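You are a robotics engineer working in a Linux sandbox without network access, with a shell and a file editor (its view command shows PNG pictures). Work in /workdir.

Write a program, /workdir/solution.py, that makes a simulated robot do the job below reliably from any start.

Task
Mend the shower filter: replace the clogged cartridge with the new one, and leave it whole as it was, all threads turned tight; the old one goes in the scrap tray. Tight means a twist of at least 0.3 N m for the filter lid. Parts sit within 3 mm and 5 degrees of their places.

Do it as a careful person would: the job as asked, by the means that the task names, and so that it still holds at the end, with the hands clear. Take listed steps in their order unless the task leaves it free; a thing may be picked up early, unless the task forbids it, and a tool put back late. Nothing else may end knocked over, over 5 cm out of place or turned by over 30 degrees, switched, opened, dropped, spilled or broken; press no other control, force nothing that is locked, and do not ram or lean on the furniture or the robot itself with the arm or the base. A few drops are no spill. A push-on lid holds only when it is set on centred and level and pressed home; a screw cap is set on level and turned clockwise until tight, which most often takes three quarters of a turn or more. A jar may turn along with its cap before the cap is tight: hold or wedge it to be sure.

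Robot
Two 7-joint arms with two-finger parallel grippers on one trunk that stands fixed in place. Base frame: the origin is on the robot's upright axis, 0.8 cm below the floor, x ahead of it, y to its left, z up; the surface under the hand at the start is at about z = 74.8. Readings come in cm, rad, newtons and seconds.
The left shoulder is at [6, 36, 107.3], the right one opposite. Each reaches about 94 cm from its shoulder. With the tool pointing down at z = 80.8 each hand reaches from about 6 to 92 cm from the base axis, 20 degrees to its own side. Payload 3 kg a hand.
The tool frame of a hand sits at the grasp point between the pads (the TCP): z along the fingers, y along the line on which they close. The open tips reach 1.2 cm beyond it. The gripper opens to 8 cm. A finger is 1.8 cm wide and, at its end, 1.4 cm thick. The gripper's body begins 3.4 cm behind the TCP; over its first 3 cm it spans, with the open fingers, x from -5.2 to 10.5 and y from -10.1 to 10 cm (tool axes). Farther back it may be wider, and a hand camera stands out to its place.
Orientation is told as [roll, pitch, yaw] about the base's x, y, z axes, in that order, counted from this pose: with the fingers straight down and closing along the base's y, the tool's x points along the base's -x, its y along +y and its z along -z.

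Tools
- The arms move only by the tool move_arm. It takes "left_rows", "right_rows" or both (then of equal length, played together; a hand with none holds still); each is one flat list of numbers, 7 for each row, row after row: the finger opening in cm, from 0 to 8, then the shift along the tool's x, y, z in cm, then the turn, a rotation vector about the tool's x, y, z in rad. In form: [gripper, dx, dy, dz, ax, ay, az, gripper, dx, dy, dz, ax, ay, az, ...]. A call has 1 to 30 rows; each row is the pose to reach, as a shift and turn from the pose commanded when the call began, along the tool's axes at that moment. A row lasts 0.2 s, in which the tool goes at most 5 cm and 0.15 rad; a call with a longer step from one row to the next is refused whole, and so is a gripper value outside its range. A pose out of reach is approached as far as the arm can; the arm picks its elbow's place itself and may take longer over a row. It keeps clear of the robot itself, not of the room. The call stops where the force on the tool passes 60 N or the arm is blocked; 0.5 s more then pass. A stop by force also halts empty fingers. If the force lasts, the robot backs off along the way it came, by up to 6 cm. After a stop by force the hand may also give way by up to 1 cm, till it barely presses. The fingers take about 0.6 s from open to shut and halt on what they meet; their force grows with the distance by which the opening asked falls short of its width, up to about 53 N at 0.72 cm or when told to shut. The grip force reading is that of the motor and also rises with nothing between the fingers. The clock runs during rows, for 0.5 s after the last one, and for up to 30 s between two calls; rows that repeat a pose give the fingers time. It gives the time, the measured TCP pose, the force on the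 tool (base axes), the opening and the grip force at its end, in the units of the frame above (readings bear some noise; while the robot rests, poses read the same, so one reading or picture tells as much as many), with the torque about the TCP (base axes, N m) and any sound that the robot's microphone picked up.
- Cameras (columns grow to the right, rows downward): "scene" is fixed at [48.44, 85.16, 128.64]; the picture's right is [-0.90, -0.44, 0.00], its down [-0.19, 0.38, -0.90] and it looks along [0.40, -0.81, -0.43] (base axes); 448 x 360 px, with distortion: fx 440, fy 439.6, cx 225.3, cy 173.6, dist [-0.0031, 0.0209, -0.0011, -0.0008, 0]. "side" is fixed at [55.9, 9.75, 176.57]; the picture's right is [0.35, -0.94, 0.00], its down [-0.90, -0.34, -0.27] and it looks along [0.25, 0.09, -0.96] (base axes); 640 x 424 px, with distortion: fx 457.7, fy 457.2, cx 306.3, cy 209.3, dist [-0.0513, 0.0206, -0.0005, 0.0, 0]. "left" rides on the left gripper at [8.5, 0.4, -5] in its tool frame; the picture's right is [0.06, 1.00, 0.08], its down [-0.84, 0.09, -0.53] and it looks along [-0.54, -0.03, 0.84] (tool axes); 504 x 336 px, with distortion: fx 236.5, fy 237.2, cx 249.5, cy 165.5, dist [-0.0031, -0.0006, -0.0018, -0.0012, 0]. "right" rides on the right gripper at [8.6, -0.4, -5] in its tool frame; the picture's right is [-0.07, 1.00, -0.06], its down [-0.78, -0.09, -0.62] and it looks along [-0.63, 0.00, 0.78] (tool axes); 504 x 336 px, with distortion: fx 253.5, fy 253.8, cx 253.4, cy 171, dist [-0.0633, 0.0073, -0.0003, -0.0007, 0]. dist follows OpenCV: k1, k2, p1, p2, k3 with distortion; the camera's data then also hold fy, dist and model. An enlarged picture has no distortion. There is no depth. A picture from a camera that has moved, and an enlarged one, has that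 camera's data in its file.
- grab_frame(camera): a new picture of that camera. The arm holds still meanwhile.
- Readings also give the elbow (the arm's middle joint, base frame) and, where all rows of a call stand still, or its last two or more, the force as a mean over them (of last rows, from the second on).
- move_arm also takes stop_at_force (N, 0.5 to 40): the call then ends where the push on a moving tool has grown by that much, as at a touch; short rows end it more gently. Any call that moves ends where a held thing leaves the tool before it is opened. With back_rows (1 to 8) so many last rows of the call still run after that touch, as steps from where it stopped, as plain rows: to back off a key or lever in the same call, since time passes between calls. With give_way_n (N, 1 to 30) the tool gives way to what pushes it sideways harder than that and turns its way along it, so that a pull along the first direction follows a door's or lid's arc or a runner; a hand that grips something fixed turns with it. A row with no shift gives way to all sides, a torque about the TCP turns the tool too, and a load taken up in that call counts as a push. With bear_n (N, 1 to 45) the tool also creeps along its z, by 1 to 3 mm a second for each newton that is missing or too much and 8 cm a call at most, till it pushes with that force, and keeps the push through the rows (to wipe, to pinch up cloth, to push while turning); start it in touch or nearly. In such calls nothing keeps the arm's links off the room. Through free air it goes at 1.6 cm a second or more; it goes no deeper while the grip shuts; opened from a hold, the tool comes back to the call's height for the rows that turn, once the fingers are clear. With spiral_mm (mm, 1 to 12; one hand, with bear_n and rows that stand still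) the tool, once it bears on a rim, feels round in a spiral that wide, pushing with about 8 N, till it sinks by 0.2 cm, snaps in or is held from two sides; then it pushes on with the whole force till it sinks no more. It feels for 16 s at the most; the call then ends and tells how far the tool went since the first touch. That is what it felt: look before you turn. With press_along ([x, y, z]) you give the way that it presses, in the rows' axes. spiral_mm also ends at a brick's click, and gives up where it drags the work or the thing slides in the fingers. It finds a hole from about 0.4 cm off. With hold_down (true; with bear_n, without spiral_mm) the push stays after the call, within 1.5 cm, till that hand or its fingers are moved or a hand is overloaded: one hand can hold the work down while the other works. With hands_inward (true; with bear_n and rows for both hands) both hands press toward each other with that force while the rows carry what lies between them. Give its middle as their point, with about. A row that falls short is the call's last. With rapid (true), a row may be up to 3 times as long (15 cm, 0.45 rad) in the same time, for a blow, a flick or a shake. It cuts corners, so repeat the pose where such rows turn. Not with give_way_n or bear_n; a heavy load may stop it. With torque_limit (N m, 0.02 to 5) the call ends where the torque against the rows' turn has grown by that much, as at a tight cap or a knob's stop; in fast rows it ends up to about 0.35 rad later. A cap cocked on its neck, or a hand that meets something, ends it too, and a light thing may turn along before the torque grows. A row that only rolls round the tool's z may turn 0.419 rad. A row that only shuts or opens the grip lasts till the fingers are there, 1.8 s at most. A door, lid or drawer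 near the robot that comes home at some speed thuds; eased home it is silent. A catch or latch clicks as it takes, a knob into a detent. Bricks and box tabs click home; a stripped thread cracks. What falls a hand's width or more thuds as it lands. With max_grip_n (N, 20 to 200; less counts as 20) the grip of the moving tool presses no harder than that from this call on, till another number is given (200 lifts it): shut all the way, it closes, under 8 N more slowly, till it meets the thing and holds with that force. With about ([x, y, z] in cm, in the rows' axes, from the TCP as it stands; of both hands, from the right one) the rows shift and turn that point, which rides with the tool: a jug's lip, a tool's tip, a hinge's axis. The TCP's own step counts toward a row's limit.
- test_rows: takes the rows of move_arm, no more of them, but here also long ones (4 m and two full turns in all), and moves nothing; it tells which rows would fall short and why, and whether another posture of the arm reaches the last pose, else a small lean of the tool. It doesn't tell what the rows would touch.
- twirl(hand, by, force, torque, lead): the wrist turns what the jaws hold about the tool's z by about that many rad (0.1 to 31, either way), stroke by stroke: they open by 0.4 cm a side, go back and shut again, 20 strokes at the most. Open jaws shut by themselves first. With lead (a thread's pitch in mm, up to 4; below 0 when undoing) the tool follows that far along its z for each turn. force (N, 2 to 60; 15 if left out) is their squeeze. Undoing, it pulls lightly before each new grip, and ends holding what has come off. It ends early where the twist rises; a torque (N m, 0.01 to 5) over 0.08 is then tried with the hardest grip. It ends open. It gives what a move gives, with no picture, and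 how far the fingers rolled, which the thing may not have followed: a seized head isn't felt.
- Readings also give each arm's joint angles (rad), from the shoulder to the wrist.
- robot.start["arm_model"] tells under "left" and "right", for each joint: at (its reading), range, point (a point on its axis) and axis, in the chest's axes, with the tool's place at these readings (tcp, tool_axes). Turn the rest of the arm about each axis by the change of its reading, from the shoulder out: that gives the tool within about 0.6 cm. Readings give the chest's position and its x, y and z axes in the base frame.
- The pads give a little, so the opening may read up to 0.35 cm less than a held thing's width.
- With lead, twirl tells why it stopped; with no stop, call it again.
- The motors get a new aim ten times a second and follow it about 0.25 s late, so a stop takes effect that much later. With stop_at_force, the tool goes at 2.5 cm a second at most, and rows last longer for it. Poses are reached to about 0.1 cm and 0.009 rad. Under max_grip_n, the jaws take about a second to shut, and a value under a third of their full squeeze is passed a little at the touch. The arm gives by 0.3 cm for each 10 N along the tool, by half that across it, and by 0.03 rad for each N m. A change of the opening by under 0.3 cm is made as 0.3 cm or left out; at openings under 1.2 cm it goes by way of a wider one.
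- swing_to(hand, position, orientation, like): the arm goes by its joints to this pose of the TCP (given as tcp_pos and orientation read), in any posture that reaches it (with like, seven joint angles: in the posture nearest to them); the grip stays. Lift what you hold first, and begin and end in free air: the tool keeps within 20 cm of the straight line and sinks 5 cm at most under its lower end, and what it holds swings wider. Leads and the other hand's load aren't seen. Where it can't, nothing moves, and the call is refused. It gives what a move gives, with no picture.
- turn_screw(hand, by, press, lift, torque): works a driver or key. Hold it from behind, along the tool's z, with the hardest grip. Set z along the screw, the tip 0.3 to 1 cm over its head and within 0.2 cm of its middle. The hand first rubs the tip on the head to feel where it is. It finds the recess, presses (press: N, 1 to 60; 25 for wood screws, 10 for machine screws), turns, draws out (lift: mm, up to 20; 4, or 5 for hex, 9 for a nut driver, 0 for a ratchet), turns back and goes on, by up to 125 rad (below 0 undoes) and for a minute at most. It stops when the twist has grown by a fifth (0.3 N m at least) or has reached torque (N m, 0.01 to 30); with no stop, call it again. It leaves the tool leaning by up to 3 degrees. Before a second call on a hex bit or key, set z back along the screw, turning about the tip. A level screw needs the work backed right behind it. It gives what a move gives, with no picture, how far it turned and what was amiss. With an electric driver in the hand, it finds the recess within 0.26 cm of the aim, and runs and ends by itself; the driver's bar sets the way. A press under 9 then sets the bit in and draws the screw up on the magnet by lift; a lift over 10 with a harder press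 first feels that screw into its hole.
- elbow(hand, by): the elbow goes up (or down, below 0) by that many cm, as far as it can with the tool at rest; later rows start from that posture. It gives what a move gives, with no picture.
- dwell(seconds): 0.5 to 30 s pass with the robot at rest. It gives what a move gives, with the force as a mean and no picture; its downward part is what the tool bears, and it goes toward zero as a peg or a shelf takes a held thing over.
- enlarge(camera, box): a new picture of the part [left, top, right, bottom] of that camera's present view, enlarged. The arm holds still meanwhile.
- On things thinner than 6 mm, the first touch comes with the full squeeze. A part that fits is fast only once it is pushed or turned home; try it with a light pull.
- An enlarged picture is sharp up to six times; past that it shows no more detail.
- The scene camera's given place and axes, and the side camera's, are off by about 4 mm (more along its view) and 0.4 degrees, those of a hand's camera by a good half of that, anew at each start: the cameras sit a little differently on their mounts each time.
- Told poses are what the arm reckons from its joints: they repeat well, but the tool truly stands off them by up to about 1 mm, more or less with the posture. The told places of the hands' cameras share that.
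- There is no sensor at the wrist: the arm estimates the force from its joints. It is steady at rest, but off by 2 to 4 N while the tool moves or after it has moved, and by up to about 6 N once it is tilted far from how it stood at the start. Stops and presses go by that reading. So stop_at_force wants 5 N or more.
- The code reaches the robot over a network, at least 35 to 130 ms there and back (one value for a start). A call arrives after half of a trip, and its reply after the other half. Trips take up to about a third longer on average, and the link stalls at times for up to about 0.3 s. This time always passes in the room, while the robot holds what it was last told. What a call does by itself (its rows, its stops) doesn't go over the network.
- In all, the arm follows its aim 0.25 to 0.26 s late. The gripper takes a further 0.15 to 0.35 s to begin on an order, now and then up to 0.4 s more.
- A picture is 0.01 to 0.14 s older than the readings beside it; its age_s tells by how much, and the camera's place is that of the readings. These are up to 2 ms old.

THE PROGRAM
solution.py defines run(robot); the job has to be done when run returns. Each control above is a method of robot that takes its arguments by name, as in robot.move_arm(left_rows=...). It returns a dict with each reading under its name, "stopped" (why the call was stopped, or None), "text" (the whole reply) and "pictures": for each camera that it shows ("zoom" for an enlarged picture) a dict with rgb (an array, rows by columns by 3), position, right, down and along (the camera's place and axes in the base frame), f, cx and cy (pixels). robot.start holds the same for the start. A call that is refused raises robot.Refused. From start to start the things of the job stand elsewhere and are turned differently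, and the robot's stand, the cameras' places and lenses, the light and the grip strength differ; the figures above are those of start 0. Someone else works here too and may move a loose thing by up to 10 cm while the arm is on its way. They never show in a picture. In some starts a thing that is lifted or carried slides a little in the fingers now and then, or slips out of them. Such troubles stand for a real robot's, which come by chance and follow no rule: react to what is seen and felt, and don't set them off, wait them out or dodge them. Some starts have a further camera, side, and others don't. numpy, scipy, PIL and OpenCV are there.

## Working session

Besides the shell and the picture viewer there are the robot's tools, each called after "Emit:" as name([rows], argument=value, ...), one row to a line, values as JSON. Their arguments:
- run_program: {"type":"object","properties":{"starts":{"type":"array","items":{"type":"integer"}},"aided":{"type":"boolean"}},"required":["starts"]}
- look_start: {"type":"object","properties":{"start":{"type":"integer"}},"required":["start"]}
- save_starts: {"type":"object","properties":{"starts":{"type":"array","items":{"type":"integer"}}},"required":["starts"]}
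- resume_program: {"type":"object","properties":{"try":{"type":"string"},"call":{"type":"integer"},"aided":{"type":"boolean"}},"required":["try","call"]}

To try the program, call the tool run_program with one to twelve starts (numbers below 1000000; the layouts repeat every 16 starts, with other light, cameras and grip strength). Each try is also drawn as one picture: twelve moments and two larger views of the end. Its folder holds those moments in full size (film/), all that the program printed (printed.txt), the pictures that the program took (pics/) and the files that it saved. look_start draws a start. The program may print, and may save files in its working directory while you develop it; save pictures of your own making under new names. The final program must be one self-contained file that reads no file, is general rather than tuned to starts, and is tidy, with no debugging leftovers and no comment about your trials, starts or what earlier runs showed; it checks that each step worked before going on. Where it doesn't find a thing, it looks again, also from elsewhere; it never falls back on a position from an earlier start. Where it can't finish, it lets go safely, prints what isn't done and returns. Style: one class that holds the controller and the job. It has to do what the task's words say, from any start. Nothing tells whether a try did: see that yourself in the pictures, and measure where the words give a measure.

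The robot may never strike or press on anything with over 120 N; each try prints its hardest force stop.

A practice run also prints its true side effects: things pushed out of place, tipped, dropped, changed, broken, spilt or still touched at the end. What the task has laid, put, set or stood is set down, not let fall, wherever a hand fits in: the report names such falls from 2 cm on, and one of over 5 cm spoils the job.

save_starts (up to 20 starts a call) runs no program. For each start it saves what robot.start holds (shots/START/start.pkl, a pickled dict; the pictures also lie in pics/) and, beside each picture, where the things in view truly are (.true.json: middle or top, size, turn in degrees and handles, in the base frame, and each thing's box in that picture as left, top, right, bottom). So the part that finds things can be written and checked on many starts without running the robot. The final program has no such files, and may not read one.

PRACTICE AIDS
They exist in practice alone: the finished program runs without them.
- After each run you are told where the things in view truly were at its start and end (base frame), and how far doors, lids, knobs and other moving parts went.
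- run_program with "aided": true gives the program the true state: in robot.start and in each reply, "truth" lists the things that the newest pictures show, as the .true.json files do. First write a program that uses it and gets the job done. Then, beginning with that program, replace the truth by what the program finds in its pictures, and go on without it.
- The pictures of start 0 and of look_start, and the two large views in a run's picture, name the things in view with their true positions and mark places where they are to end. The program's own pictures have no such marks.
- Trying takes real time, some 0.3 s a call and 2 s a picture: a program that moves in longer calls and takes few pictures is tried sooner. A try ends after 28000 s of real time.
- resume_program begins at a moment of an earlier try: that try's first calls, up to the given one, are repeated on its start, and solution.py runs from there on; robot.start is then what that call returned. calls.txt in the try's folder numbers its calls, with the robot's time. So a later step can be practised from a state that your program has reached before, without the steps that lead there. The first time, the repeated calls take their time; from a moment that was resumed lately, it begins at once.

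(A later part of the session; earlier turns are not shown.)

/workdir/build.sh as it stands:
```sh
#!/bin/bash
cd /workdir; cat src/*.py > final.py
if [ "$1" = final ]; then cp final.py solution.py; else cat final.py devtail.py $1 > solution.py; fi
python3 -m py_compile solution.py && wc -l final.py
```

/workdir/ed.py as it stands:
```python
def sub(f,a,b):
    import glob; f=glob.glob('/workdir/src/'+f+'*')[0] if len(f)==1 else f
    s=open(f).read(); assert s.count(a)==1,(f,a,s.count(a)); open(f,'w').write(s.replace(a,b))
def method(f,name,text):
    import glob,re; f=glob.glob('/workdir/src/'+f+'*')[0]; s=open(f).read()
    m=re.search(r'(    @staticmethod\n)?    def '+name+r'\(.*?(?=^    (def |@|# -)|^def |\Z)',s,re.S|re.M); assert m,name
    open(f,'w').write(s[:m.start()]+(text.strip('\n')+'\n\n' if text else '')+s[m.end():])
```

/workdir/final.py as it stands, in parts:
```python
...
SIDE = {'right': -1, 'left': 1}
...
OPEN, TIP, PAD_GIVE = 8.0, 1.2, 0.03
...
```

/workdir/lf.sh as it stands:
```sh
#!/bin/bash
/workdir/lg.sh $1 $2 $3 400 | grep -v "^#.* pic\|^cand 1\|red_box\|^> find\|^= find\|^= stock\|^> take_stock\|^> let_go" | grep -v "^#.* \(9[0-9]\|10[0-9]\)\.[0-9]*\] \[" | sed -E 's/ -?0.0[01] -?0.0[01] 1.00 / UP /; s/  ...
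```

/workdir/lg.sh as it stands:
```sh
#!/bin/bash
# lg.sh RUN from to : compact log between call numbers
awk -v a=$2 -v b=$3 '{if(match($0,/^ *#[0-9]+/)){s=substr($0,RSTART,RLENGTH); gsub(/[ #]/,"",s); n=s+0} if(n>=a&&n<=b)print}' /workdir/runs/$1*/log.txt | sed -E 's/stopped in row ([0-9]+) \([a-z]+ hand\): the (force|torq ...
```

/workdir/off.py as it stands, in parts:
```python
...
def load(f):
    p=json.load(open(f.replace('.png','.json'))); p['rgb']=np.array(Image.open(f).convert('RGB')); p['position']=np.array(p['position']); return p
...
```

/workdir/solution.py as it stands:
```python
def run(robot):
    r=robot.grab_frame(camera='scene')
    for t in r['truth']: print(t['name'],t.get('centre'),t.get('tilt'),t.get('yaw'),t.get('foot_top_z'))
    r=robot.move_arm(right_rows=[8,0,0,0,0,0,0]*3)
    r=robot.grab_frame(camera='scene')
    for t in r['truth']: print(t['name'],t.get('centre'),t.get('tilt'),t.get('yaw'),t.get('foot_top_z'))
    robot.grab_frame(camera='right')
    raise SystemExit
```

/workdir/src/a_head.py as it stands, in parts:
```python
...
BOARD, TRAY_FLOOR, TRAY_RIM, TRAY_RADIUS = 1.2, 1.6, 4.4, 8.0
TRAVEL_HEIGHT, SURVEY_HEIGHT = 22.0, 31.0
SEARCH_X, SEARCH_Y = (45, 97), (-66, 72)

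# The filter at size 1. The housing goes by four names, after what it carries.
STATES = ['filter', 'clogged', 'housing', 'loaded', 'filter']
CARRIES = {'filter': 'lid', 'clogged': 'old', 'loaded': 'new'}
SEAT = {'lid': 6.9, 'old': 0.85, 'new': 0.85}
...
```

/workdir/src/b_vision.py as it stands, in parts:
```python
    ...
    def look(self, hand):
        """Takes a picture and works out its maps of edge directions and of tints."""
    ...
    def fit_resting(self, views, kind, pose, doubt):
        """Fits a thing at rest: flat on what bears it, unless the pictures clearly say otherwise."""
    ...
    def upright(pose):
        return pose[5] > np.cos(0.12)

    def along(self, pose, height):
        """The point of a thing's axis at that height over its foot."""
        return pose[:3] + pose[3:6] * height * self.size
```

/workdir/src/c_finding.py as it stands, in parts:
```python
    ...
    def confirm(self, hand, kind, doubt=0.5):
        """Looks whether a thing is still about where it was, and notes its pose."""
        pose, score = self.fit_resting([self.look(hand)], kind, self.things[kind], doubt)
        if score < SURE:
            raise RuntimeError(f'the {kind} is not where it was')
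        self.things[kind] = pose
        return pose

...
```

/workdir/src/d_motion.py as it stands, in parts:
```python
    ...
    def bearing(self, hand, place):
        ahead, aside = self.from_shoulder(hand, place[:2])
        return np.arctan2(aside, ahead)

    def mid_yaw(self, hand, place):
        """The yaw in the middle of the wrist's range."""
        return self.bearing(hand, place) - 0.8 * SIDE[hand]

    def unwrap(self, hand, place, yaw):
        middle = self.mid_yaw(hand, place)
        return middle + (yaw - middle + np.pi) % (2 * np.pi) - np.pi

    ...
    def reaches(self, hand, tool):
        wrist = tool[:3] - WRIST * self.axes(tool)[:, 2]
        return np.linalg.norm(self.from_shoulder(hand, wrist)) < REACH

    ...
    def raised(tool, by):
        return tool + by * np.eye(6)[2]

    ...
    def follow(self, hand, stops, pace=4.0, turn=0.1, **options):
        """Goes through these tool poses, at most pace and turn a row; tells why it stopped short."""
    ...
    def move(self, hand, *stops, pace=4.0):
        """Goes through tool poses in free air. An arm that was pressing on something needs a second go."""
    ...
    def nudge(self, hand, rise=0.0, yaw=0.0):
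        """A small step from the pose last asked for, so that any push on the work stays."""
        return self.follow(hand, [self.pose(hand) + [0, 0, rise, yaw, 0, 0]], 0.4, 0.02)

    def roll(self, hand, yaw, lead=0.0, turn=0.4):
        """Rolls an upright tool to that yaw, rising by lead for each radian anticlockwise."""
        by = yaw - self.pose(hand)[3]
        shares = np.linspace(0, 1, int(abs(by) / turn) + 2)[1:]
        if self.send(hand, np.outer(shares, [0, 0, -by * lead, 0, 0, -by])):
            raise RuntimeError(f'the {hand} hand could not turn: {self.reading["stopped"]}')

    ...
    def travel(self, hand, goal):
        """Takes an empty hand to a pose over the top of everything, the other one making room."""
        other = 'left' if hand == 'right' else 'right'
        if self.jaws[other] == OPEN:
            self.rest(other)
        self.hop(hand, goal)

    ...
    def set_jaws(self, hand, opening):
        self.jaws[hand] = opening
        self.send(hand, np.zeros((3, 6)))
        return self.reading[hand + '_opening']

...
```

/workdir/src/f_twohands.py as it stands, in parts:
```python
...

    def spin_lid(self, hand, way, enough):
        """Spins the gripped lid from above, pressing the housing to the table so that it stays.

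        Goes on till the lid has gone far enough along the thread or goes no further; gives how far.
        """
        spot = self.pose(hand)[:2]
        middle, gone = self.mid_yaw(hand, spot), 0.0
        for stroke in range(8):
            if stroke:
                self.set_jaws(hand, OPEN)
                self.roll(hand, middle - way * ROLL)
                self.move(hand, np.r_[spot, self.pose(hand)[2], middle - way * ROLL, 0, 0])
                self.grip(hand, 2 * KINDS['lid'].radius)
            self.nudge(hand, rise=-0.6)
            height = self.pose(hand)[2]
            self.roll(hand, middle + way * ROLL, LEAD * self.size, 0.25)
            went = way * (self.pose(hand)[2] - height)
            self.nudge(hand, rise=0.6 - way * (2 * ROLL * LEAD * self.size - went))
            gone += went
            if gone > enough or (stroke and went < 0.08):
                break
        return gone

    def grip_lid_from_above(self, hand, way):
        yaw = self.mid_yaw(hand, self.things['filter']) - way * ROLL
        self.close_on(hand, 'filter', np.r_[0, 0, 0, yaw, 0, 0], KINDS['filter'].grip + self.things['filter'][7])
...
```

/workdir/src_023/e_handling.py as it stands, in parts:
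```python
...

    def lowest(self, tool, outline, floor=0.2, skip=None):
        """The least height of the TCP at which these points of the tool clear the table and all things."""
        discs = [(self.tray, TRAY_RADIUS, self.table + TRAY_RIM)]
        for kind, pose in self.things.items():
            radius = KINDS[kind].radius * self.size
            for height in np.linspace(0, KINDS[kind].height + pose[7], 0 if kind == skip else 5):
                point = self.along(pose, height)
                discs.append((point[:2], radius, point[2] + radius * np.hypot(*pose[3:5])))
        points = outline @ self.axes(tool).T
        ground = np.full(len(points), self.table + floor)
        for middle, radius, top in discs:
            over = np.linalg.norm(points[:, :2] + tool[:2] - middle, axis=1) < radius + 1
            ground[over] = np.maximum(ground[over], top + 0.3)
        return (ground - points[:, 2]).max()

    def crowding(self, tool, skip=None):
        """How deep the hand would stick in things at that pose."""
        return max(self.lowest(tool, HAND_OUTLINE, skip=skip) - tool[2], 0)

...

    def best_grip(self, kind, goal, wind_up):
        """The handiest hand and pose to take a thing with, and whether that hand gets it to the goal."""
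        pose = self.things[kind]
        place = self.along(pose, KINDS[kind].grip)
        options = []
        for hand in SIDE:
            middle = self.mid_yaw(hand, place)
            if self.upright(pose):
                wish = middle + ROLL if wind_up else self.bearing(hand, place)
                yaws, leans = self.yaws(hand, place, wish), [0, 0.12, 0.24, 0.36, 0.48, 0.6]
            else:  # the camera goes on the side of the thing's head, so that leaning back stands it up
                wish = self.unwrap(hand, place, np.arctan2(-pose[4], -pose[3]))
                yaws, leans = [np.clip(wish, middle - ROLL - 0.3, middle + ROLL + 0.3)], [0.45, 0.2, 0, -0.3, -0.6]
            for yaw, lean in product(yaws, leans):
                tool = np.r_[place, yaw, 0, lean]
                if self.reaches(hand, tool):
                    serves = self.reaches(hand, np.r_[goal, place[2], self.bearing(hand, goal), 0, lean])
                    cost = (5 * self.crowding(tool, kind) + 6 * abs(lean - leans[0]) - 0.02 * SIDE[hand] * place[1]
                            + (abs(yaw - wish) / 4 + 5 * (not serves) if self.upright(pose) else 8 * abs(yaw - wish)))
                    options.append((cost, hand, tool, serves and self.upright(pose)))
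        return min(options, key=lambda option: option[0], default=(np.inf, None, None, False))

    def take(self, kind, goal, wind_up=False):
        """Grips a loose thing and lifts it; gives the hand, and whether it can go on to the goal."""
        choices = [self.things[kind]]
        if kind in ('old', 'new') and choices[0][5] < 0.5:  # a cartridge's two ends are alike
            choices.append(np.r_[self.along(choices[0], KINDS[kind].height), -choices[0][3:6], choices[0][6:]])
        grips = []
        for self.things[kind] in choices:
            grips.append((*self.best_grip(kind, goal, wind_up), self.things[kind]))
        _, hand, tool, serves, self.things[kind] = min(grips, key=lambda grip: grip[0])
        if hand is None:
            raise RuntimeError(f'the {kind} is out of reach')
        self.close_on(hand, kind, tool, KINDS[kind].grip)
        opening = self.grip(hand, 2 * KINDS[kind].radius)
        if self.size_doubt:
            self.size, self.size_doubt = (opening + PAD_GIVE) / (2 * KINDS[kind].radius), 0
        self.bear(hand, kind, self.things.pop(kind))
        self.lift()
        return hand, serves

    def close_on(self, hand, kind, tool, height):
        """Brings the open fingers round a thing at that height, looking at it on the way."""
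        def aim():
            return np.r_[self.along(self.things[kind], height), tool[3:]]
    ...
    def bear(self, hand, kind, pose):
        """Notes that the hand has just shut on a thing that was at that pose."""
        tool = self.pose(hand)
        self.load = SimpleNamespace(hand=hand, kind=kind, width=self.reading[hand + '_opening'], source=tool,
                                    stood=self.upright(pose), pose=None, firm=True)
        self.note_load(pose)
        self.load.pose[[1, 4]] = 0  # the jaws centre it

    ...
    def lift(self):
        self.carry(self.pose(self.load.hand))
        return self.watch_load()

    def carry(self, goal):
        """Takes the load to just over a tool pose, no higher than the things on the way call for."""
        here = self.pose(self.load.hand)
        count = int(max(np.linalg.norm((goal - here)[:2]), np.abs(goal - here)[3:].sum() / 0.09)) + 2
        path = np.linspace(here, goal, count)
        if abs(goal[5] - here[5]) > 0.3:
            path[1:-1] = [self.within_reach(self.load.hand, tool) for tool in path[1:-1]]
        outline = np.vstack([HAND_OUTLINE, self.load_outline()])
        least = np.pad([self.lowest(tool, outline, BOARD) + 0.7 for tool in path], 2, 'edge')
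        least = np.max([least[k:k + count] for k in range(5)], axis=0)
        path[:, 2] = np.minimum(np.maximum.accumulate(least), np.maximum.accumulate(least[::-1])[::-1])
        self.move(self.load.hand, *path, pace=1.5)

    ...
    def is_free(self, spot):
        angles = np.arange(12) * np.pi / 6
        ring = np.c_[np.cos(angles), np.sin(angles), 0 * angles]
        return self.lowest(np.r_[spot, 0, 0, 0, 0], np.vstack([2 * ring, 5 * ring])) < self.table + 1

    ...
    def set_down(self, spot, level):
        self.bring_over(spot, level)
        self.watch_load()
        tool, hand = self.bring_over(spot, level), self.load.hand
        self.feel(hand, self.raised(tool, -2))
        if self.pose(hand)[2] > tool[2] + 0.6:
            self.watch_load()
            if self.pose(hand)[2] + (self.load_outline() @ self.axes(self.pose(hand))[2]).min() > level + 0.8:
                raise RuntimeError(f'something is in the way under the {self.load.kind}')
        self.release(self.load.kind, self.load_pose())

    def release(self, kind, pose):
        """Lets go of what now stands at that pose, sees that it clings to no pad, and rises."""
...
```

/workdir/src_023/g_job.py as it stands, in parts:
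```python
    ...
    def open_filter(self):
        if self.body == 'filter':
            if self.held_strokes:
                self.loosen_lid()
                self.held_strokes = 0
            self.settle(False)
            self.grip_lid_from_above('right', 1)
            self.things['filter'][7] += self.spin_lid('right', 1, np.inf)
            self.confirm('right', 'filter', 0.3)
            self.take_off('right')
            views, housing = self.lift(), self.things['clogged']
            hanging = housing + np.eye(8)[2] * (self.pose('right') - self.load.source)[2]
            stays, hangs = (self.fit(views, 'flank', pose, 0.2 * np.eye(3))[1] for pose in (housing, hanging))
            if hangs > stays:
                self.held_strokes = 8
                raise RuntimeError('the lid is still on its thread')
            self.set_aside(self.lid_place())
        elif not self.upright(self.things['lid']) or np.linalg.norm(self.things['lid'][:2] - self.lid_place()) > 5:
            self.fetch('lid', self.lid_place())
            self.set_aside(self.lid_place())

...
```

```bash
cd /workdir && python3 - <<'E'
from ed import *
sub('e','''    def lowest(self, tool, outline, floor=0.2, skip=None):''','''    def lowest(self, tool, outline, floor=0.2, skip=None):''')
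sub('e',"self.lowest(tool, outline, BOARD) + 0.7 for tool in path]","self.lowest(tool, outline, BOARD) + CLEARANCE for tool in path]")
sub('a',"TRAVEL_HEIGHT, SURVEY_HEIGHT = 22.0, 31.0\n","TRAVEL_HEIGHT, SURVEY_HEIGHT = 22.0, 31.0\nCLEARANCE = 1.6  # under a load\n")
method('e','best_grip','''
    @staticmethod
    def grip_height(kind, pose):
        """Where along a thing the fingers go; the palm would meet the rim of an upturned lid."""
        return 1.1 if pose[5] < -0.5 else KINDS[kind].grip

    def best_grip(self, kind, pose, goal, wind_up):
        """The handiest way to take a thing, and whether that hand gets it to the goal."""
        place = self.along(pose, self.grip_height(kind, pose))
        options = []
        for hand in SIDE:
            middle = self.mid_yaw(hand, place)
            if self.upright(pose):
                wish = middle + ROLL if wind_up else self.bearing(hand, place)
                yaws, leans = self.yaws(hand, place, wish), [0, 0.12, 0.24, 0.36, 0.48, 0.6]
            else:  # the camera goes on the side of the thing's head, so that leaning back stands it up
                wish = self.unwrap(hand, place, np.arctan2(-pose[4], -pose[3]))
                yaws, leans = [np.clip(wish, middle - ROLL - 0.3, middle + ROLL + 0.3)], [0.45, 0.2, 0, -0.3, -0.6]
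            for yaw, lean in product(yaws, leans):
                tool = np.r_[place, yaw, 0, lean]
                if self.reaches(hand, tool):
                    serves = self.reaches(hand, np.r_[goal, place[2], self.bearing(hand, goal), 0, lean])
                    cost = (5 * self.crowding(tool, kind) + 6 * abs(lean - leans[0]) - 0.02 * SIDE[hand] * place[1]
                            + (abs(yaw - wish) / 4 + 5 * (not serves) if self.upright(pose) else 8 * abs(yaw - wish)))
                    options.append(SimpleNamespace(cost=cost, hand=hand, tool=tool, pose=pose,
                                                   serves=serves and self.upright(pose)))
        if not options:
            raise RuntimeError(f'the {NAMES[kind]} is out of reach')
        return min(options, key=lambda option: option.cost)
''')
method('e','take','''
    def take(self, kind, goal, wind_up=False):
        """Grips a loose thing and lifts it; gives the hand, and whether it can go on to the goal."""
        pose = self.things[kind]
        grip = self.best_grip(kind, pose, goal, wind_up)
        flipped = np.r_[self.along(pose, KINDS[kind].wall), -pose[3:6], pose[6:]]
        if kind in ('old', 'new') and pose[5] < 0.5:  # a cartridge's two ends are alike
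            grip = min(grip, self.best_grip(kind, flipped, goal, wind_up), key=lambda option: option.cost)
        elif kind == 'lid' and abs(pose[5]) < 0.5:  # a lid's are told apart only from low down
            self.travel(grip.hand, self.raised(grip.tool, 6))
            views = [self.look(grip.hand)]
            pose, _ = max((self.fit_resting(views, kind, way, 0.5) for way in (pose, flipped)), key=lambda fit: fit[1])
            grip = self.best_grip(kind, pose, goal, wind_up)
        self.things[kind] = grip.pose
        self.close_on(grip.hand, kind, grip.tool, self.grip_height(kind, grip.pose))
        opening = self.grip(grip.hand, 2 * KINDS[kind].radius)
        if self.size_doubt:
            self.size, self.size_doubt = (opening + PAD_GIVE) / (2 * KINDS[kind].radius), 0
        self.bear(grip.hand, kind, self.things.pop(kind))
        self.lift()
        return grip.hand, grip.serves
''')
sub('e','''                raise RuntimeError(f'something is in the way under the {self.load.kind}')
''','''                raise RuntimeError(f'something is in the way under the {self.load.kind}')
        elif level == self.table:
            self.bare.append(spot)
''')
sub('a',"CARRIES = {","NAMES = {'lid': 'lid', 'old': 'old cartridge', 'new': 'new cartridge', 'filter': 'filter',\n         'clogged': 'housing', 'housing': 'housing', 'loaded': 'housing'}\nCARRIES = {")
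import re,glob
for f in glob.glob('src/*.py'):
    s=open(f).read(); t=re.sub(r"\{(kind|load\.kind|self\.load\.kind|part)\}",r"{NAMES[\1]}",s); open(f,'w').write(t)
method('f','spin_lid','''
    def spin_lid(self, hand, way, enough):
        """Spins the gripped lid from above, pressing the housing to the table so that it stays.

        Goes on till the lid has gone far enough along the thread or goes no further; gives how far.
        """
        middle, gone = self.mid_yaw(hand, self.pose(hand)), 0.0
        for stroke in range(8):
            if stroke:
                self.set_jaws(hand, self.reading[hand + '_opening'] + 0.9)
                self.roll(hand, middle - way * ROLL)
                spot = self.confirm(hand, 'filter', 0.3)[:2]
                self.move(hand, np.r_[spot, self.pose(hand)[2], middle - way * ROLL, 0, 0])
                self.grip(hand, 2 * KINDS['lid'].radius)
            self.nudge(hand, rise=-0.6)
            height = self.pose(hand)[2]
            self.roll(hand, middle + way * ROLL, LEAD * self.size, 0.25)
            went = way * (self.pose(hand)[2] - height)
            self.nudge(hand, rise=0.6 - way * (2 * ROLL * LEAD * self.size - went))
            self.things['filter'][7] += way * went
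            gone += went
            if gone > enough or (stroke and went < 0.08):
                break
        return gone
''')
sub('g',"            self.things['filter'][7] += self.spin_lid('right', 1, np.inf)\n","            self.spin_lid('right', 1, np.inf)\n")
E
grep -n "gone" src/g_job.py; ./lf.sh 023_start5 236 300 150
```

```text
95:            gone = self.spin_lid(hand, -1, 0.35 * self.size)
97:            if gone < 0.1:
99:            self.things['filter'][7] -= gone
#236 r n3 [63.44 -20.02 78.39] [0.004 0.002 -2.81] F [2.4 -1.1 -4.1] tw -0.03 o 6.24 
= fit lid ([63.41 -20.06 75.20 UP 1.01 0.00],0.40) T [63.4 -20.0] foot 75.2 tilt 0 yaw -176.0
= fit lid ([63.40 -20.06 75.17 UP 1.01 0.00],0.40) T [63.4 -20.0] foot 75.2 tilt 0 yaw -176.0
#238 r n24 [64.54 -3.07 88.2] [0.004 0.0 -2.81] F [1.9 -1.0 0.3] tw -0.04 o 6.24 
#239 r n3 [64.82 -0.17 88.34] [-0.005 0.006 -2.808] F [2.0 -1.5 -2.3] tw -0.11 o 6.24 
= fit lid ([64.82 -0.20 85.16 UP 1.01 0.00],0.43) T [64.8 -0.2] foot 85.1 tilt 0 yaw -176.0
= fit lid ([64.83 -0.20 85.16 UP 1.01 0.00],0.43) T [64.8 -0.2] foot 85.1 tilt 0 yaw -176.0
= rest flank ([64.75 -0.23 73.42 UP 1.01 0.14],0.67) T [64.7 -0.2] foot 73.3 tilt 0 yaw -69.0
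#241 r n1 [64.75 -0.27 88.41] [0.005 -0.003 -2.808] F [1.8 -0.3 -3.1] tw -0.10 o 6.24 
#242 r n14 [64.83 -0.19 84.74] [0.0 0.003 -2.808] F [1.9 0.3 -1.2] tw -0.01 o 6.24 STOP12 force
#243 r n9 [64.84 -0.18 84.74] [0.002 0.003 -2.808] F [1.9 0.0 -1.0] tw -0.01 o 6.24 STOP4 force
> spin_lid right -1 0.35
#244 r n2 [64.88 -0.16 84.73] [0.002 0.003 -2.808] F [-1.5 -2.5 10.0] tw 0.01 o 6.24 
#245 r n19 [64.94 -0.14 84.55] [0.009 0.002 -1.054] F [2.7 1.0 8.4] tw -0.04 o 6.24 
#246 r n2 [64.8 -0.21 84.57] [0.005 0.002 -1.052] F [4.0 0.8 -1.4] tw -0.01 o 6.24 
#247 r n3 [64.88 -0.19 84.56] [0.005 0.002 -1.052] F [2.7 -0.1 -2.2] tw 0.02 o 8.0 
#248 r n12 [64.86 -0.22 84.59] [-0.003 0.005 -2.531] F [2.6 1.1 -1.0] tw -0.01 o 8.0 
#249 r n1 [64.77 -0.11 84.55] [0.003 0.003 -2.543] F [0.9 -0.1 -0.5] tw -0.05 o 8.0 
#250 r n3 [64.81 -0.12 84.56] [0.002 -0.002 -2.543] F [2.2 -0.4 -0.8] tw -0.07 o 6.16 
#251 r n2 [64.88 -0.09 84.55] [0.0 0.002 -2.543] F [0.3 -2.3 9.3] tw -0.05 o 6.16 
#252 r n20 [64.97 -0.1 84.34] [0.001 0.002 -1.052] F [0.0 0.0 9.7] tw -0.02 o 6.16 
#253 r n2 [64.78 -0.19 84.32] [0.001 0.002 -1.052] F [2.5 1.7 -0.7] tw -0.04 o 6.16 
= spin_lid 0.39
#254 r n3 [64.78 -0.2 84.32] [0.001 0.002 -1.052] F [1.5 1.8 -0.8] tw -0.04 o 8.0 
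> tighten_lid
> hold_housing
#257 l n17 [64.82 7.71 78.5] [-0.023 1.431 1.548] F [1.4 1.2 0.1] tw -0.02 o 8.0 
= rest filter ([64.77 -0.17 73.42 UP 1.01 0.62],0.46) T [64.7 -0.2] foot 73.3 tilt 0 yaw -75.0 |  foot 81.1 yaw 10.0
#259 l n1 [64.84 5.39 78.31] [-0.009 1.429 1.564] F [1.8 1.3 -1.2] tw -0.05 o 8.0 
#260 l n11 [64.74 0.25 78.32] [-0.01 1.429 1.56] F [0.9 2.1 -0.5] tw -0.08 o 8.0 
#261 l n3 [64.74 0.26 78.33] [-0.012 1.429 1.559] F [1.2 2.4 -0.6] tw -0.08 o 5.89 
#263 r n9 [67.17 -5.3 88.09] [0.002 -0.922 2.014] F [1.4 0.5 0.2] tw 0.05 o 8.0 
#264 r n14 [64.81 -0.36 83.95] [0.004 -0.918 2.019] F [-0.1 -0.7 1.1] tw 0.06 o 8.0 
#265 r n3 [64.86 -0.35 83.98] [0.005 -0.918 2.018] F [2.3 -0.6 -0.6] tw 0.10 o 6.16 
#266 r n19 [64.68 -0.38 83.93] [0.003 -0.92 1.12] F [4.7 0.0 -1.4] tw 0.22 o 6.16 
#267 r n3 [64.65 -0.38 83.94] [-0.005 -0.928 1.126] F [0.8 -0.9 -0.7] tw 0.07 o 8.0 
#268 r n10 [64.79 -0.28 83.93] [0.003 -0.913 2.02] F [0.5 1.0 0.9] tw 0.09 o 8.0 
#269 r n3 [64.81 -0.31 83.96] [0.007 -0.913 2.016] F [2.4 1.4 -0.2] tw 0.15 o 6.16 
#270 r n19 [64.68 -0.38 83.9] [0.007 -0.916 1.108] F [3.7 1.6 -1.6] tw 0.15 o 6.16 
#271 r n3 [64.68 -0.39 84.01] [0.0 -0.923 1.124] F [0.3 -0.1 -1.1] tw 0.08 o 7.96 
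#272 r n9 [64.81 -0.38 83.86] [0.003 -0.916 2.013] F [0.5 1.4 0.0] tw 0.08 o 7.96 
#273 r n3 [64.83 -0.38 83.88] [0.003 -0.916 2.013] F [0.6 1.8 -0.2] tw 0.10 o 6.2 
#274 r n19 [64.65 -0.36 83.81] [0.0 -0.92 1.122] F [2.0 -1.5 -2.0] tw 0.14 o 6.2 
#275 r n3 [64.63 -0.29 83.86] [0.01 -0.925 1.112] F [-1.7 -1.5 -1.7] tw 0.06 o 8.0 
#276 r n10 [64.81 -0.44 83.86] [0.005 -0.915 2.019] F [-0.8 0.7 0.7] tw 0.12 o 8.0 
#277 r n3 [64.84 -0.43 83.85] [0.007 -0.914 2.016] F [-0.5 -0.1 1.1] tw 0.12 o 6.2 
#278 r n19 [64.65 -0.39 83.79] [0.002 -0.918 1.119] F [2.6 -1.7 -1.2] tw 0.00 o 6.2 
#279 r n3 [64.58 -0.3 83.9] [-0.007 -0.927 1.126] F [-0.1 -2.1 -2.3] tw 0.10 o 8.0 
#280 r n10 [64.83 -0.37 83.84] [0.011 -0.918 2.012] F [0.1 0.6 -0.8] tw 0.15 o 8.0 
#281 r n3 [64.85 -0.36 83.84] [0.011 -0.918 2.012] F [0.1 0.8 -0.6] tw 0.14 o 6.16 
#282 r n19 [64.68 -0.41 83.77] [0.009 -0.923 1.114] F [0.3 0.7 0.7] tw 0.10 o 6.16 
#283 r n3 [64.66 -0.33 83.78] [0.007 -0.923 1.114] F [-0.8 -1.2 -0.4] tw 0.07 o 7.96 
#284 r n10 [64.85 -0.37 83.84] [-0.007 -0.916 2.034] F [-0.4 -0.6 1.4] tw 0.04 o 7.96 
#285 r n3 [64.84 -0.37 83.77] [-0.001 -0.916 2.025] F [0.4 -1.0 1.7] tw 0.08 o 6.16 
#286 r n19 [64.72 -0.36 83.71] [0.0 -0.918 1.122] F [1.0 0.3 -2.2] tw -0.04 o 6.16 
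#287 r n3 [64.7 -0.37 83.83] [0.0 -0.918 1.122] F [0.3 -1.2 -3.8] tw 0.00 o 8.0 
#288 r n10 [64.74 -0.37 83.63] [0.0 -0.92 2.019] F [1.4 1.7 0.7] tw 0.12 o 8.0 
#289 r n3 [64.8 -0.38 83.65] [0.0 -0.92 2.016] F [1.7 1.6 1.0] tw 0.13 o 6.2 
#290 r n18 [64.71 -0.33 83.66] [0.002 -0.92 1.127] F [3.9 -1.7 -4.7] tw 0.18 o 6.2 
#291 r n3 [64.67 -0.31 83.8] [-0.002 -0.923 1.122] F [0.1 -0.7 -1.0] tw 0.03 o 8.0 
#292 r n10 [64.78 -0.33 83.66] [0.0 -0.925 2.025] F [-1.1 0.3 0.2] tw 0.08 o 8.0 
#293 r n3 [64.83 -0.37 83.65] [0.002 -0.925 2.021] F [-0.7 -0.4 0.5] tw 0.03 o 6.16 
#294 r n19 [64.63 -0.37 83.59] [0.0 -0.921 1.124] F [4.0 -1.6 -1.8] tw 0.07 o 6.16 
#295 r n3 [64.67 -0.34 83.69] [-0.004 -0.921 1.124] F [1.5 0.6 -2.3] tw 0.10 o 8.0 
#296 r n10 [64.77 -0.36 83.67] [0.002 -0.922 2.025] F [-0.4 1.2 0.3] tw 0.05 o 8.0 
#297 r n3 [64.82 -0.38 83.65] [0.004 -0.921 2.021] F [0.2 1.0 0.7] tw 0.06 o 6.16 
#298 r n19 [64.62 -0.41 83.59] [0.003 -0.921 1.114] F [3.0 0.6 -0.9] tw 0.01 o 6.16 
#299 r n3 [64.66 -0.42 83.59] [0.005 -0.922 1.115] F [0.6 0.5 -0.8] tw 0.02 o 7.96 
#300 r n10 [64.79 -0.28 83.6] [-0.004 -0.913 2.023] F [-0.4 -1.6 2.0] tw 0.03 o 7.96 
```

```bash
cd /workdir && python3 - <<'E'
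from ed import *
sub('g',"            self.things['filter'][7] -= gone\n","")
E
cat > hook_drop.py <<'E'
def _hook(m):
    rng=np.random.default_rng(int(np.asarray(m.robot.start['pictures']['left']['rgb']).sum())%100000)
    todo=KINDS_TO_DROP.copy(); carry=m.carry
    def c(goal):
        load=m.load
        if load.kind in todo and load.stood and np.linalg.norm((goal-m.pose(load.hand))[:2])>3 and m.mounts:
            todo.remove(load.kind); h=load.hand
            spots=[s for s in m.spots((m.bench,0)) if m.is_free(s) and s[0]>m.bench-2 and s[1]*SIDE[h]>-12]
            s=spots[rng.integers(len(spots))]
            t=np.r_[s,0,m.mid_yaw(h,s)+rng.uniform(-2,2),0,0]; carry(t); t=m.pose(h); t[2]=max(t[2],m.table+DROP_Z[load.kind]); m.move(h,t)
            t[5]=rng.uniform(-1.0,-0.6) if load.kind=='lid' else -0.55
            m.follow(h,[t]); m.load=None; m.set_jaws(h,OPEN); m.set_jaws(h,OPEN)
            raise RuntimeError('TEST DROP '+load.kind)
        return carry(goal)
    m.carry=c
DROP_Z={'lid':9,'old':11,'new':11,'filter':13}
KINDS_TO_DROP=['lid']
E
./build.sh hook_drop.py; python3 -c "import ast;ast.parse(open('/workdir/solution.py').read())"
```

```text
1124 final.py
```

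Emit:
run_program(starts=[1,11,14,15,13,4,7,9], aided=true)

```text
start 1: the program ran to its end; ended at 746 s after 329 calls; force stops 0; side effects: none; picture: runs/025_start1/film.png
truly, at the start (base frame, cm): new cartridge middle [77.6, 34.0, 80.0], turned 126.0 degrees; filter lid middle [80.3, 11.2, 85.1], turned 141.0 degrees; scrap tray top [82.5, -8.2, 75.7], turned 93.0 degrees; scrap tray middle [82.5, -8.2, 76.8], turned 93.0 degrees; filter housing middle [80.3, 11.2, 79.3], turned -101.0 degrees; shower filter kit board middle [82.5, 10.3, 74.8], turned -87.0 degrees
truly, at the end (base frame, cm): new cartridge middle [80.6, 11.2, 80.8], turned 66.0 degrees; filter lid middle [80.5, 11.3, 84.9], turned 62.0 degrees; clogged cartridge middle [82.8, -8.1, 80.4], turned 62.0 degrees; scrap tray top [82.5, -8.2, 75.7], turned 93.0 degrees; filter housing middle [80.5, 11.3, 79.3], turned 19.0 degrees; shower filter kit board middle [82.5, 10.3, 74.8], turned -87.0 degrees; scrap tray middle [82.5, -8.2, 76.8], turned 93.0 degrees
[131] Setback: TEST DROP lid.
[329] The filter is mended.

start 11: the program ran to its end; ended at 1285 s after 505 calls; force stops 0; side effects: filter lid on the floor; filter housing was pushed out of place; picture: runs/025_start11/film.png
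truly, at the start (base frame, cm): new cartridge middle [76.8, 33.8, 80.1], turned 164.0 degrees; filter lid middle [78.4, 13.7, 85.2], turned -12.0 degrees; scrap tray top [84.0, -6.3, 75.6], turned 91.0 degrees; scrap tray middle [84.0, -6.3, 76.8], turned 91.0 degrees
truly, at the end (base frame, cm): new cartridge middle [76.8, 33.8, 80.1], turned 164.0 degrees; filter lid middle [25.1, 17.9, 2.7], turned -90.0 degrees; clogged cartridge middle [63.7, 0.2, 79.7], turned -41.0 degrees; scrap tray top [84.0, -6.3, 75.6], turned 91.0 degrees; shower filter kit board middle [81.6, 12.5, 74.6], turned -84.0 degrees; filter housing middle [63.7, 0.2, 78.1], turned -41.0 degrees; scrap tray middle [84.0, -6.3, 76.8], turned 91.0 degrees
[123] Setback: TEST DROP lid.
[203] Setback: the lid is not to be seen.
[282] Setback: the lid is not to be seen.
[330] Setback: the lid is not where it was.
[360] Setback: the lid is out of reach.
[440] Setback: the left hand fell short: out of reach.
[454] Setback: the left hand fell short: out of reach.
[468] Setback: the left hand fell short: out of reach.
[486] Setback: the left hand fell short: out of reach.
[504] Setback: the left hand fell short: out of reach.
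[505] Not done: taking the lid off, putting the old cartridge in the tray, seating the new cartridge, screwing the lid tight, putting the filter back.

start 14: the program ran to its end; ended at 1022 s after 402 calls; force stops 0; side effects: filter housing was pushed out of place; picture: runs/025_start14/film.png
truly, at the start (base frame, cm): new cartridge middle [75.0, 29.7, 79.5], turned 92.0 degrees; filter lid middle [77.9, 11.1, 84.3], turned -71.0 degrees; scrap tray top [81.5, -5.4, 75.3], turned 99.0 degrees; filter housing middle [77.9, 11.1, 78.8], turned -71.0 degrees; scrap tray middle [81.5, -5.4, 76.5], turned 99.0 degrees
truly, at the end (base frame, cm): new cartridge middle [75.0, 29.7, 79.5], turned 92.0 degrees; filter lid middle [55.3, -12.6, 76.3], turned -129.0 degrees; clogged cartridge middle [63.7, 0.6, 79.1], turned -49.0 degrees; scrap tray top [81.5, -5.4, 75.3], turned 99.0 degrees; filter housing middle [63.7, 0.6, 77.6], turned -49.0 degrees; shower filter kit board middle [81.2, 10.4, 74.3], turned -85.0 degrees; scrap tray middle [81.5, -5.4, 76.5], turned 99.0 degrees
[130] Setback: TEST DROP lid.
[160] Setback: the lid is not where it was.
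[190] Setback: the lid is not where it was.
[220] Setback: the lid is not where it was.
[250] Setback: the lid is not where it was.
[280] Setback: the lid is not where it was.
[310] Setback: the lid is not where it was.
[340] Setback: the lid is not where it was.
[370] Setback: the lid is not where it was.
[400] Setback: the lid is not where it was.
[402] Not done: taking the lid off, putting the old cartridge in the tray, seating the new cartridge, screwing the lid tight, putting the filter back.

start 15: the program ran to its end; ended at 877 s after 385 calls; force stops 1, the hardest at 65 N; side effects: none; picture: runs/025_start15/film.png
truly, at the start (base frame, cm): new cartridge middle [79.7, 21.4, 80.2], turned -60.0 degrees; filter lid middle [78.8, -2.4, 85.2], turned 175.0 degrees; scrap tray top [81.2, -18.9, 76.1], turned 95.0 degrees; scrap tray middle [81.2, -18.9, 77.2], turned 95.0 degrees; filter housing middle [78.8, -2.4, 79.6], turned -107.0 degrees
truly, at the end (base frame, cm): new cartridge middle [79.0, -2.7, 81.0], turned -74.0 degrees; filter lid middle [78.9, -2.6, 84.9], turned -97.0 degrees; clogged cartridge middle [81.4, -18.8, 80.6], turned -81.0 degrees; scrap tray top [81.2, -18.9, 76.1], turned 95.0 degrees; scrap tray middle [81.2, -18.9, 77.2], turned 95.0 degrees; filter housing middle [78.9, -2.6, 79.6], turned -95.0 degrees
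[129] Setback: TEST DROP lid.
[385] The filter is mended.

start 13: the program ran to its end; ended at 1041 s after 425 calls; force stops 0; side effects: filter housing was pushed out of place; picture: runs/025_start13/film.png
truly, at the start (base frame, cm): new cartridge middle [80.1, 28.1, 80.6], turned -60.0 degrees; filter lid middle [79.2, 7.5, 85.8], turned -95.0 degrees; scrap tray top [81.4, -11.6, 76.1], turned 91.0 degrees; scrap tray middle [81.4, -11.6, 77.2], turned 91.0 degrees; filter housing middle [79.2, 7.5, 79.9], turned -95.0 degrees
truly, at the end (base frame, cm): new cartridge middle [80.1, 28.1, 80.6], turned -60.0 degrees; filter lid middle [53.6, -8.6, 77.3], turned 121.0 degrees; clogged cartridge middle [63.2, 2.1, 80.3], turned -140.0 degrees; scrap tray top [81.4, -11.6, 76.1], turned 91.0 degrees; scrap tray middle [81.4, -11.6, 77.2], turned 91.0 degrees; filter housing middle [63.1, 2.2, 78.7], turned -140.0 degrees; shower filter kit board middle [82.1, 6.5, 75.1], turned -89.0 degrees
[135] Setback: the lid has slipped out.
[174] Setback: the lid is still on its thread.
[213] Setback: the lid has slipped out.
[243] Setback: the lid is not where it was.
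[273] Setback: the lid is not where it was.
[303] Setback: the lid is not where it was.
[333] Setback: the lid is not where it was.
[363] Setback: the lid is not where it was.
[393] Setback: the lid is not where it was.
[423] Setback: the lid is not where it was.
[425] Not done: taking the lid off, putting the old cartridge in the tray, seating the new cartridge, screwing the lid tight, putting the filter back.

start 4: the program ran to its end; ended at 2056 s after 843 calls; force stops 0; side effects: filter housing was pushed out of place; picture: runs/025_start4/film.png
truly, at the start (base frame, cm): new cartridge middle [75.3, 31.4, 80.3], turned -102.0 degrees; filter lid middle [80.3, 11.8, 85.5], turned 15.0 degrees; scrap tray top [83.8, -3.6, 75.9], turned 97.0 degrees; scrap tray middle [83.8, -3.6, 77.0], turned 97.0 degrees; filter housing middle [80.3, 11.8, 79.6], turned -76.0 degrees; shower filter kit board middle [81.3, 14.1, 75.0], turned -83.0 degrees
truly, at the end (base frame, cm): new cartridge middle [75.3, 31.4, 80.3], turned -102.0 degrees; filter lid middle [64.1, -20.1, 77.4], turned 125.0 degrees; clogged cartridge middle [84.0, -3.4, 80.7], turned -83.0 degrees; scrap tray top [83.8, -3.6, 75.9], turned 97.0 degrees; shower filter kit board middle [81.3, 14.1, 75.0], turned -83.0 degrees; filter housing middle [66.1, 0.0, 78.5], turned -48.0 degrees
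[130] Setback: TEST DROP lid.
[239] Setback: the old cartridge is not where it was.
[331] Setback: the old cartridge is not where it was.
[403] Setback: the old cartridge is not where it was.
[442] Setback: the old cartridge is not where it was.
[484] Setback: the old cartridge is not where it was.
[580] Setback: the old cartridge is not to be seen.
[623] Setback: the old cartridge is not where it was.
[721] Setback: the old cartridge is not to be seen.
[760] Setback: the old cartridge is not where it was.
[842] Setback: the old cartridge is not where it was.
[843] Not done: putting the old cartridge in the tray, seating the new cartridge, screwing the lid tight, putting the filter back.

start 7: the program ran to its end; ended at 3036 s after 1236 calls; force stops 0; side effects: filter lid on the floor; filter housing was pushed out of place; picture: runs/025_start7/film.png
truly, at the start (base frame, cm): new cartridge middle [76.7, 28.5, 79.3], turned 9.0 degrees; filter lid middle [77.9, 3.6, 84.2], turned 36.0 degrees; scrap tray top [82.1, -13.1, 75.2], turned 104.0 degrees; scrap tray middle [82.1, -13.1, 76.4], turned 104.0 degrees; filter housing middle [77.9, 3.7, 78.6], turned -88.0 degrees
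truly, at the end (base frame, cm): new cartridge middle [60.1, 13.1, 78.1], turned 149.0 degrees; filter lid middle [58.7, 7.0, 2.3], turned -100.0 degrees; clogged cartridge middle [82.3, -13.0, 79.7], turned -102.0 degrees; scrap tray top [82.1, -13.1, 75.2], turned 104.0 degrees; scrap tray middle [82.1, -13.1, 76.4], turned 104.0 degrees; filter housing middle [65.1, 1.7, 77.4], turned -90.0 degrees; shower filter kit board middle [81.5, 6.0, 74.1], turned -87.0 degrees
[132] Setback: TEST DROP lid.
[161] Setback: the lid is not where it was.
[224] Setback: the right hand has no proper grip.
[308] Setback: the lid is not to be seen.
[409] Setback: the new cartridge has slipped out.
[499] Setback: the lid is not to be seen.
[691] Setback: the lid is not to be seen.
[775] Setback: the lid is not to be seen.
[859] Setback: the lid is not to be seen.
[885] Setback: the housing is not where it was.
[974] Setback: the lid is not to be seen.
[1060] Setback: the lid is not to be seen.
[1150] Setback: the lid is not to be seen.
[1235] Setback: the lid is not to be seen.
[1236] Not done: seating the new cartridge, screwing the lid tight, putting the filter back.

start 9: the program ran to its end; ended at 722 s after 347 calls; force stops 0; side effects: none; picture: runs/025_start9/film.png
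truly, at the start (base frame, cm): new cartridge middle [81.7, 11.7, 79.1], turned -171.0 degrees; filter lid middle [82.8, -11.8, 84.0], turned -101.0 degrees; scrap tray top [83.7, -25.8, 74.8], turned 88.0 degrees
truly, at the end (base frame, cm): new cartridge middle [83.0, -12.4, 79.9], turned 164.0 degrees; filter lid middle [82.9, -12.3, 84.0], turned -20.0 degrees; clogged cartridge middle [84.0, -25.5, 79.5], turned -84.0 degrees; scrap tray top [83.7, -25.8, 74.8], turned 88.0 degrees; scrap tray middle [83.7, -25.8, 76.0], turned 88.0 degrees; filter housing middle [82.9, -12.3, 78.4], turned -93.0 degrees; shower filter kit board middle [85.5, -9.1, 73.8], turned -90.0 degrees
[137] Setback: the lid has slipped out.
[347] The filter is mended.
```

```bash
cd /workdir && ./lf.sh 025_start14 150 161 170; echo; ./lf.sh 025_start13 128 244 170 | grep -v "^#.*F \[.* o [67]\.[0-9]* $"
```

```text
cand 2 new 0.43 [75.1 29.6 79.5] 0| 0.07 [78.5 26.  77. ] 90| 0.07 [75.4 27.7 75.8] 90|
> open_filter
> take lid [61.90 -20.00] False
#156 r n12 [54.52 -12.16 83.66] [-0.004 -0.451 2.819] F [1.0 -0.8 -1.4] tw 0.11 o 8.01 
= rest lid ([53.95 -12.00 78.57 0.50 -0.21 -0.84 0.95 0.00],0.39) T [55.3 -12.6] foot 72.0 tilt 147 yaw -129.0
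#158 r n1 [54.46 -12.29 82.19] [-0.002 -0.451 2.819] F [0.9 -1.3 -1.9] tw 0.12 o 8.01 
#159 r n9 [54.48 -12.22 77.76] [0.007 -0.45 2.822] F [-0.9 -1.3 0.3] tw 0.06 o 8.01 
= rest lid ([53.80 -11.81 78.57 0.49 -0.23 -0.84 0.95 0.00],0.21) T [55.3 -12.6] foot 72.0 tilt 147 yaw -129.0
PRINT Setback: the lid is not where it was.

= rest filter ([63.75 0.42 74.54 UP 1.04 1.13],0.44) T [63.8 0.3] foot 74.5 tilt 0 yaw 22.0 |  foot 82.7 yaw -6.0
= spin_lid 1.18
= rest filter ([63.77 0.37 74.54 UP 1.04 1.15],0.50) T [63.7 0.3] foot 74.5 tilt 0 yaw 23.0 |  foot 82.7 yaw -91.0
> lift
PRINT Setback: the lid has slipped out.
cand 2 filter 0.50 [63.7  0.2 81.2] 0| 0.07 [62.6 -3.7 77.7] 90| 0.06 [64.8 -2.3 77.7] 90|
cand 2 clogged 0.14 [63.7  0.2 80. ] 0| 0.06 [65.1  1.1 80. ] 0| 0.06 [62.6  1.1 77.5] 90|
cand 2 new 0.52 [80.1 28.  80.7] 0| 0.10 [79.6 23.2 76.9] 90| 0.09 [80.  23.6 76.9] 90|
> open_filter
= rest filter ([63.67 0.38 74.54 UP 1.04 1.14],0.48) T [63.7 0.3] foot 74.5 tilt 0 yaw 23.0 |  foot 82.7 yaw -92.0
#158 r n9 [63.62 0.38 86.08] [-0.004 0.005 -1.039] F [-1.8 -0.6 0.0] tw 0.18 o 8.0 
= rest filter ([63.73 0.34 74.54 UP 1.04 1.12],0.44) T [63.7 0.3] foot 74.5 tilt 0 yaw 23.0 |  foot 82.7 yaw -92.0
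> spin_lid right 1 inf
= rest filter ([63.38 0.42 74.54 UP 1.04 1.14],0.44) T [63.4 0.3] foot 74.5 tilt 0 yaw -64.0 |  foot 82.7 yaw -177.0
= spin_lid 0.05
= rest filter ([63.41 0.46 74.54 UP 1.04 1.17],0.51) T [63.3 0.4] foot 74.5 tilt 0 yaw -150.0 |  foot 82.7 yaw 97.0
> lift
= fit lid ([63.37 0.37 87.28 UP 1.04 0.00],0.47) T [63.3 0.4] foot 87.1 tilt 0 yaw 97.0
= fit lid ([63.37 0.37 87.22 UP 1.04 0.00],0.48) T [63.3 0.4] foot 87.1 tilt 0 yaw 97.0
= fit flank ([63.33 0.35 75.14 UP 1.04 0.00],0.19) T [63.3 0.4] foot 78.8 tilt 0 yaw -150.0
= fit flank ([63.35 0.37 78.92 UP 1.04 0.00],0.41) T [63.3 0.4] foot 78.8 tilt 0 yaw -150.0
PRINT Setback: the lid is still on its thread.
#177 r n24 [63.41 0.48 88.59] [0.002 -0.005 -2.52] F [-0.6 -1.9 0.7] tw 0.09 o 6.24 STOP6 force
#178 r n24 [63.41 0.44 88.58] [-0.001 -0.002 -2.52] F [0.2 -1.7 1.0] tw 0.03 o 6.24 STOP4 force
#179 r n3 [63.41 0.44 88.58] [-0.001 -0.002 -2.52] F [0.1 -1.3 0.5] tw 0.04 o 8.0 
cand 2 filter 0.10 [63.1 -1.7 77.7] 90| 0.09 [63.   2.  81.2] 0| 0.09 [63.   2.  81.2] 0|
cand 2 clogged 0.51 [63.1  2.1 80. ] 0| 0.07 [61.9  2.7 77.5] 90| 0.06 [62.2 -1.9 77.5] 90|
cand 2 lid 0.51 [60.9 -5.8 77.3] 147| 0.23 [60.8 -4.8 77.3] 147| 0.21 [62.1 -5.4 77.3] 146|
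cand 2 new 0.51 [80.1 28.  80.7] 0| 0.09 [80.  23.2 76.9] 90| 0.08 [83.9 27.8 76.9] 90|
> open_filter
> take lid [63.19 -20.00] False
#204 r n19 [61.11 -4.93 84.92] [0.0 -0.445 1.259] F [-0.8 -2.3 0.2] tw 0.16 o 8.0 
= rest lid ([61.34 -4.28 79.84 -0.16 -0.52 -0.84 1.04 0.00],0.61) T [60.8 -5.8] foot 72.4 tilt 147 yaw -148.0
#206 r n1 [61.2 -4.87 83.36] [-0.004 -0.451 1.25] F [0.5 -2.4 0.1] tw 0.14 o 8.0 
#207 r n9 [61.21 -4.86 78.85] [-0.003 -0.45 1.259] F [0.6 -2.7 0.4] tw 0.12 o 8.0 
= rest lid ([61.53 -4.18 79.84 -0.18 -0.51 -0.84 1.04 0.00],0.36) T [60.9 -5.8] foot 72.4 tilt 146 yaw -148.0
> lift
= fit lid ([61.43 -4.34 88.92 -0.17 -0.52 -0.84 1.04 0.00],0.36) T [60.8 -5.9] foot 81.4 tilt 147 yaw -148.0
= fit lid ([61.32 -4.48 89.00 -0.17 -0.51 -0.84 1.04 0.00],0.35) T [60.8 -5.9] foot 81.4 tilt 147 yaw -148.0
> set_down [61.69 -14.00] 74.54
#213 r n19 [61.86 -12.32 82.38] [-0.004 0.27 -0.565] F [0.2 -0.2 1.8] tw -0.05 o 1.25 stopped in row 9 (right hand): the held thing left the tool; the commanded pose is n
PRINT Setback: the lid has slipped out.
#214 r n3 [61.85 -12.32 82.36] [-0.004 0.27 -0.565] F [0.6 -0.2 1.5] tw -0.07 o 8.0 
cand 2 filter 0.07 [63.2  2.  81.2] 0| 0.05 [65.2  3.1 77.7] 90| 0.05 [63.3 -0.5 77.7] 90|
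cand 2 clogged 0.51 [63.1  2.  80. ] 0| 0.07 [62.3  2.7 77.5] 90| 0.06 [62.8  1.7 77.5] 90|
cand 2 lid 0.47 [53.6 -8.5 77.3] 147| 0.30 [52.8 -8.3 77.3] 153| 0.21 [53.4 -9.4 77.3] 146|
cand 2 new 0.52 [80.1 27.9 80.7] 0| 0.11 [79.5 23.7 78.1] 90| 0.10 [80.  23.4 76.9] 90|
> open_filter
> take lid [63.19 -20.00] False
#239 r n20 [52.57 -8.83 85.0] [-0.003 -0.457 -2.799] F [-1.0 1.0 1.9] tw 0.15 o 8.0 
= rest lid ([52.09 -9.01 79.84 0.51 0.19 -0.84 1.04 0.00],0.55) T [53.6 -8.5] foot 72.7 tilt 147 yaw 121.0
#241 r n1 [52.74 -8.83 83.41] [0.004 -0.445 -2.803] F [-0.2 0.6 0.9] tw 0.19 o 8.0 
#242 r n10 [52.65 -8.86 78.82] [-0.007 -0.449 -2.791] F [0.4 1.0 1.5] tw 0.11 o 8.0 
= rest lid ([51.96 -9.06 79.84 0.51 0.19 -0.84 1.04 0.00],0.25) T [53.6 -8.5] foot 72.7 tilt 147 yaw 121.0
PRINT Setback: the lid is not where it was.
```

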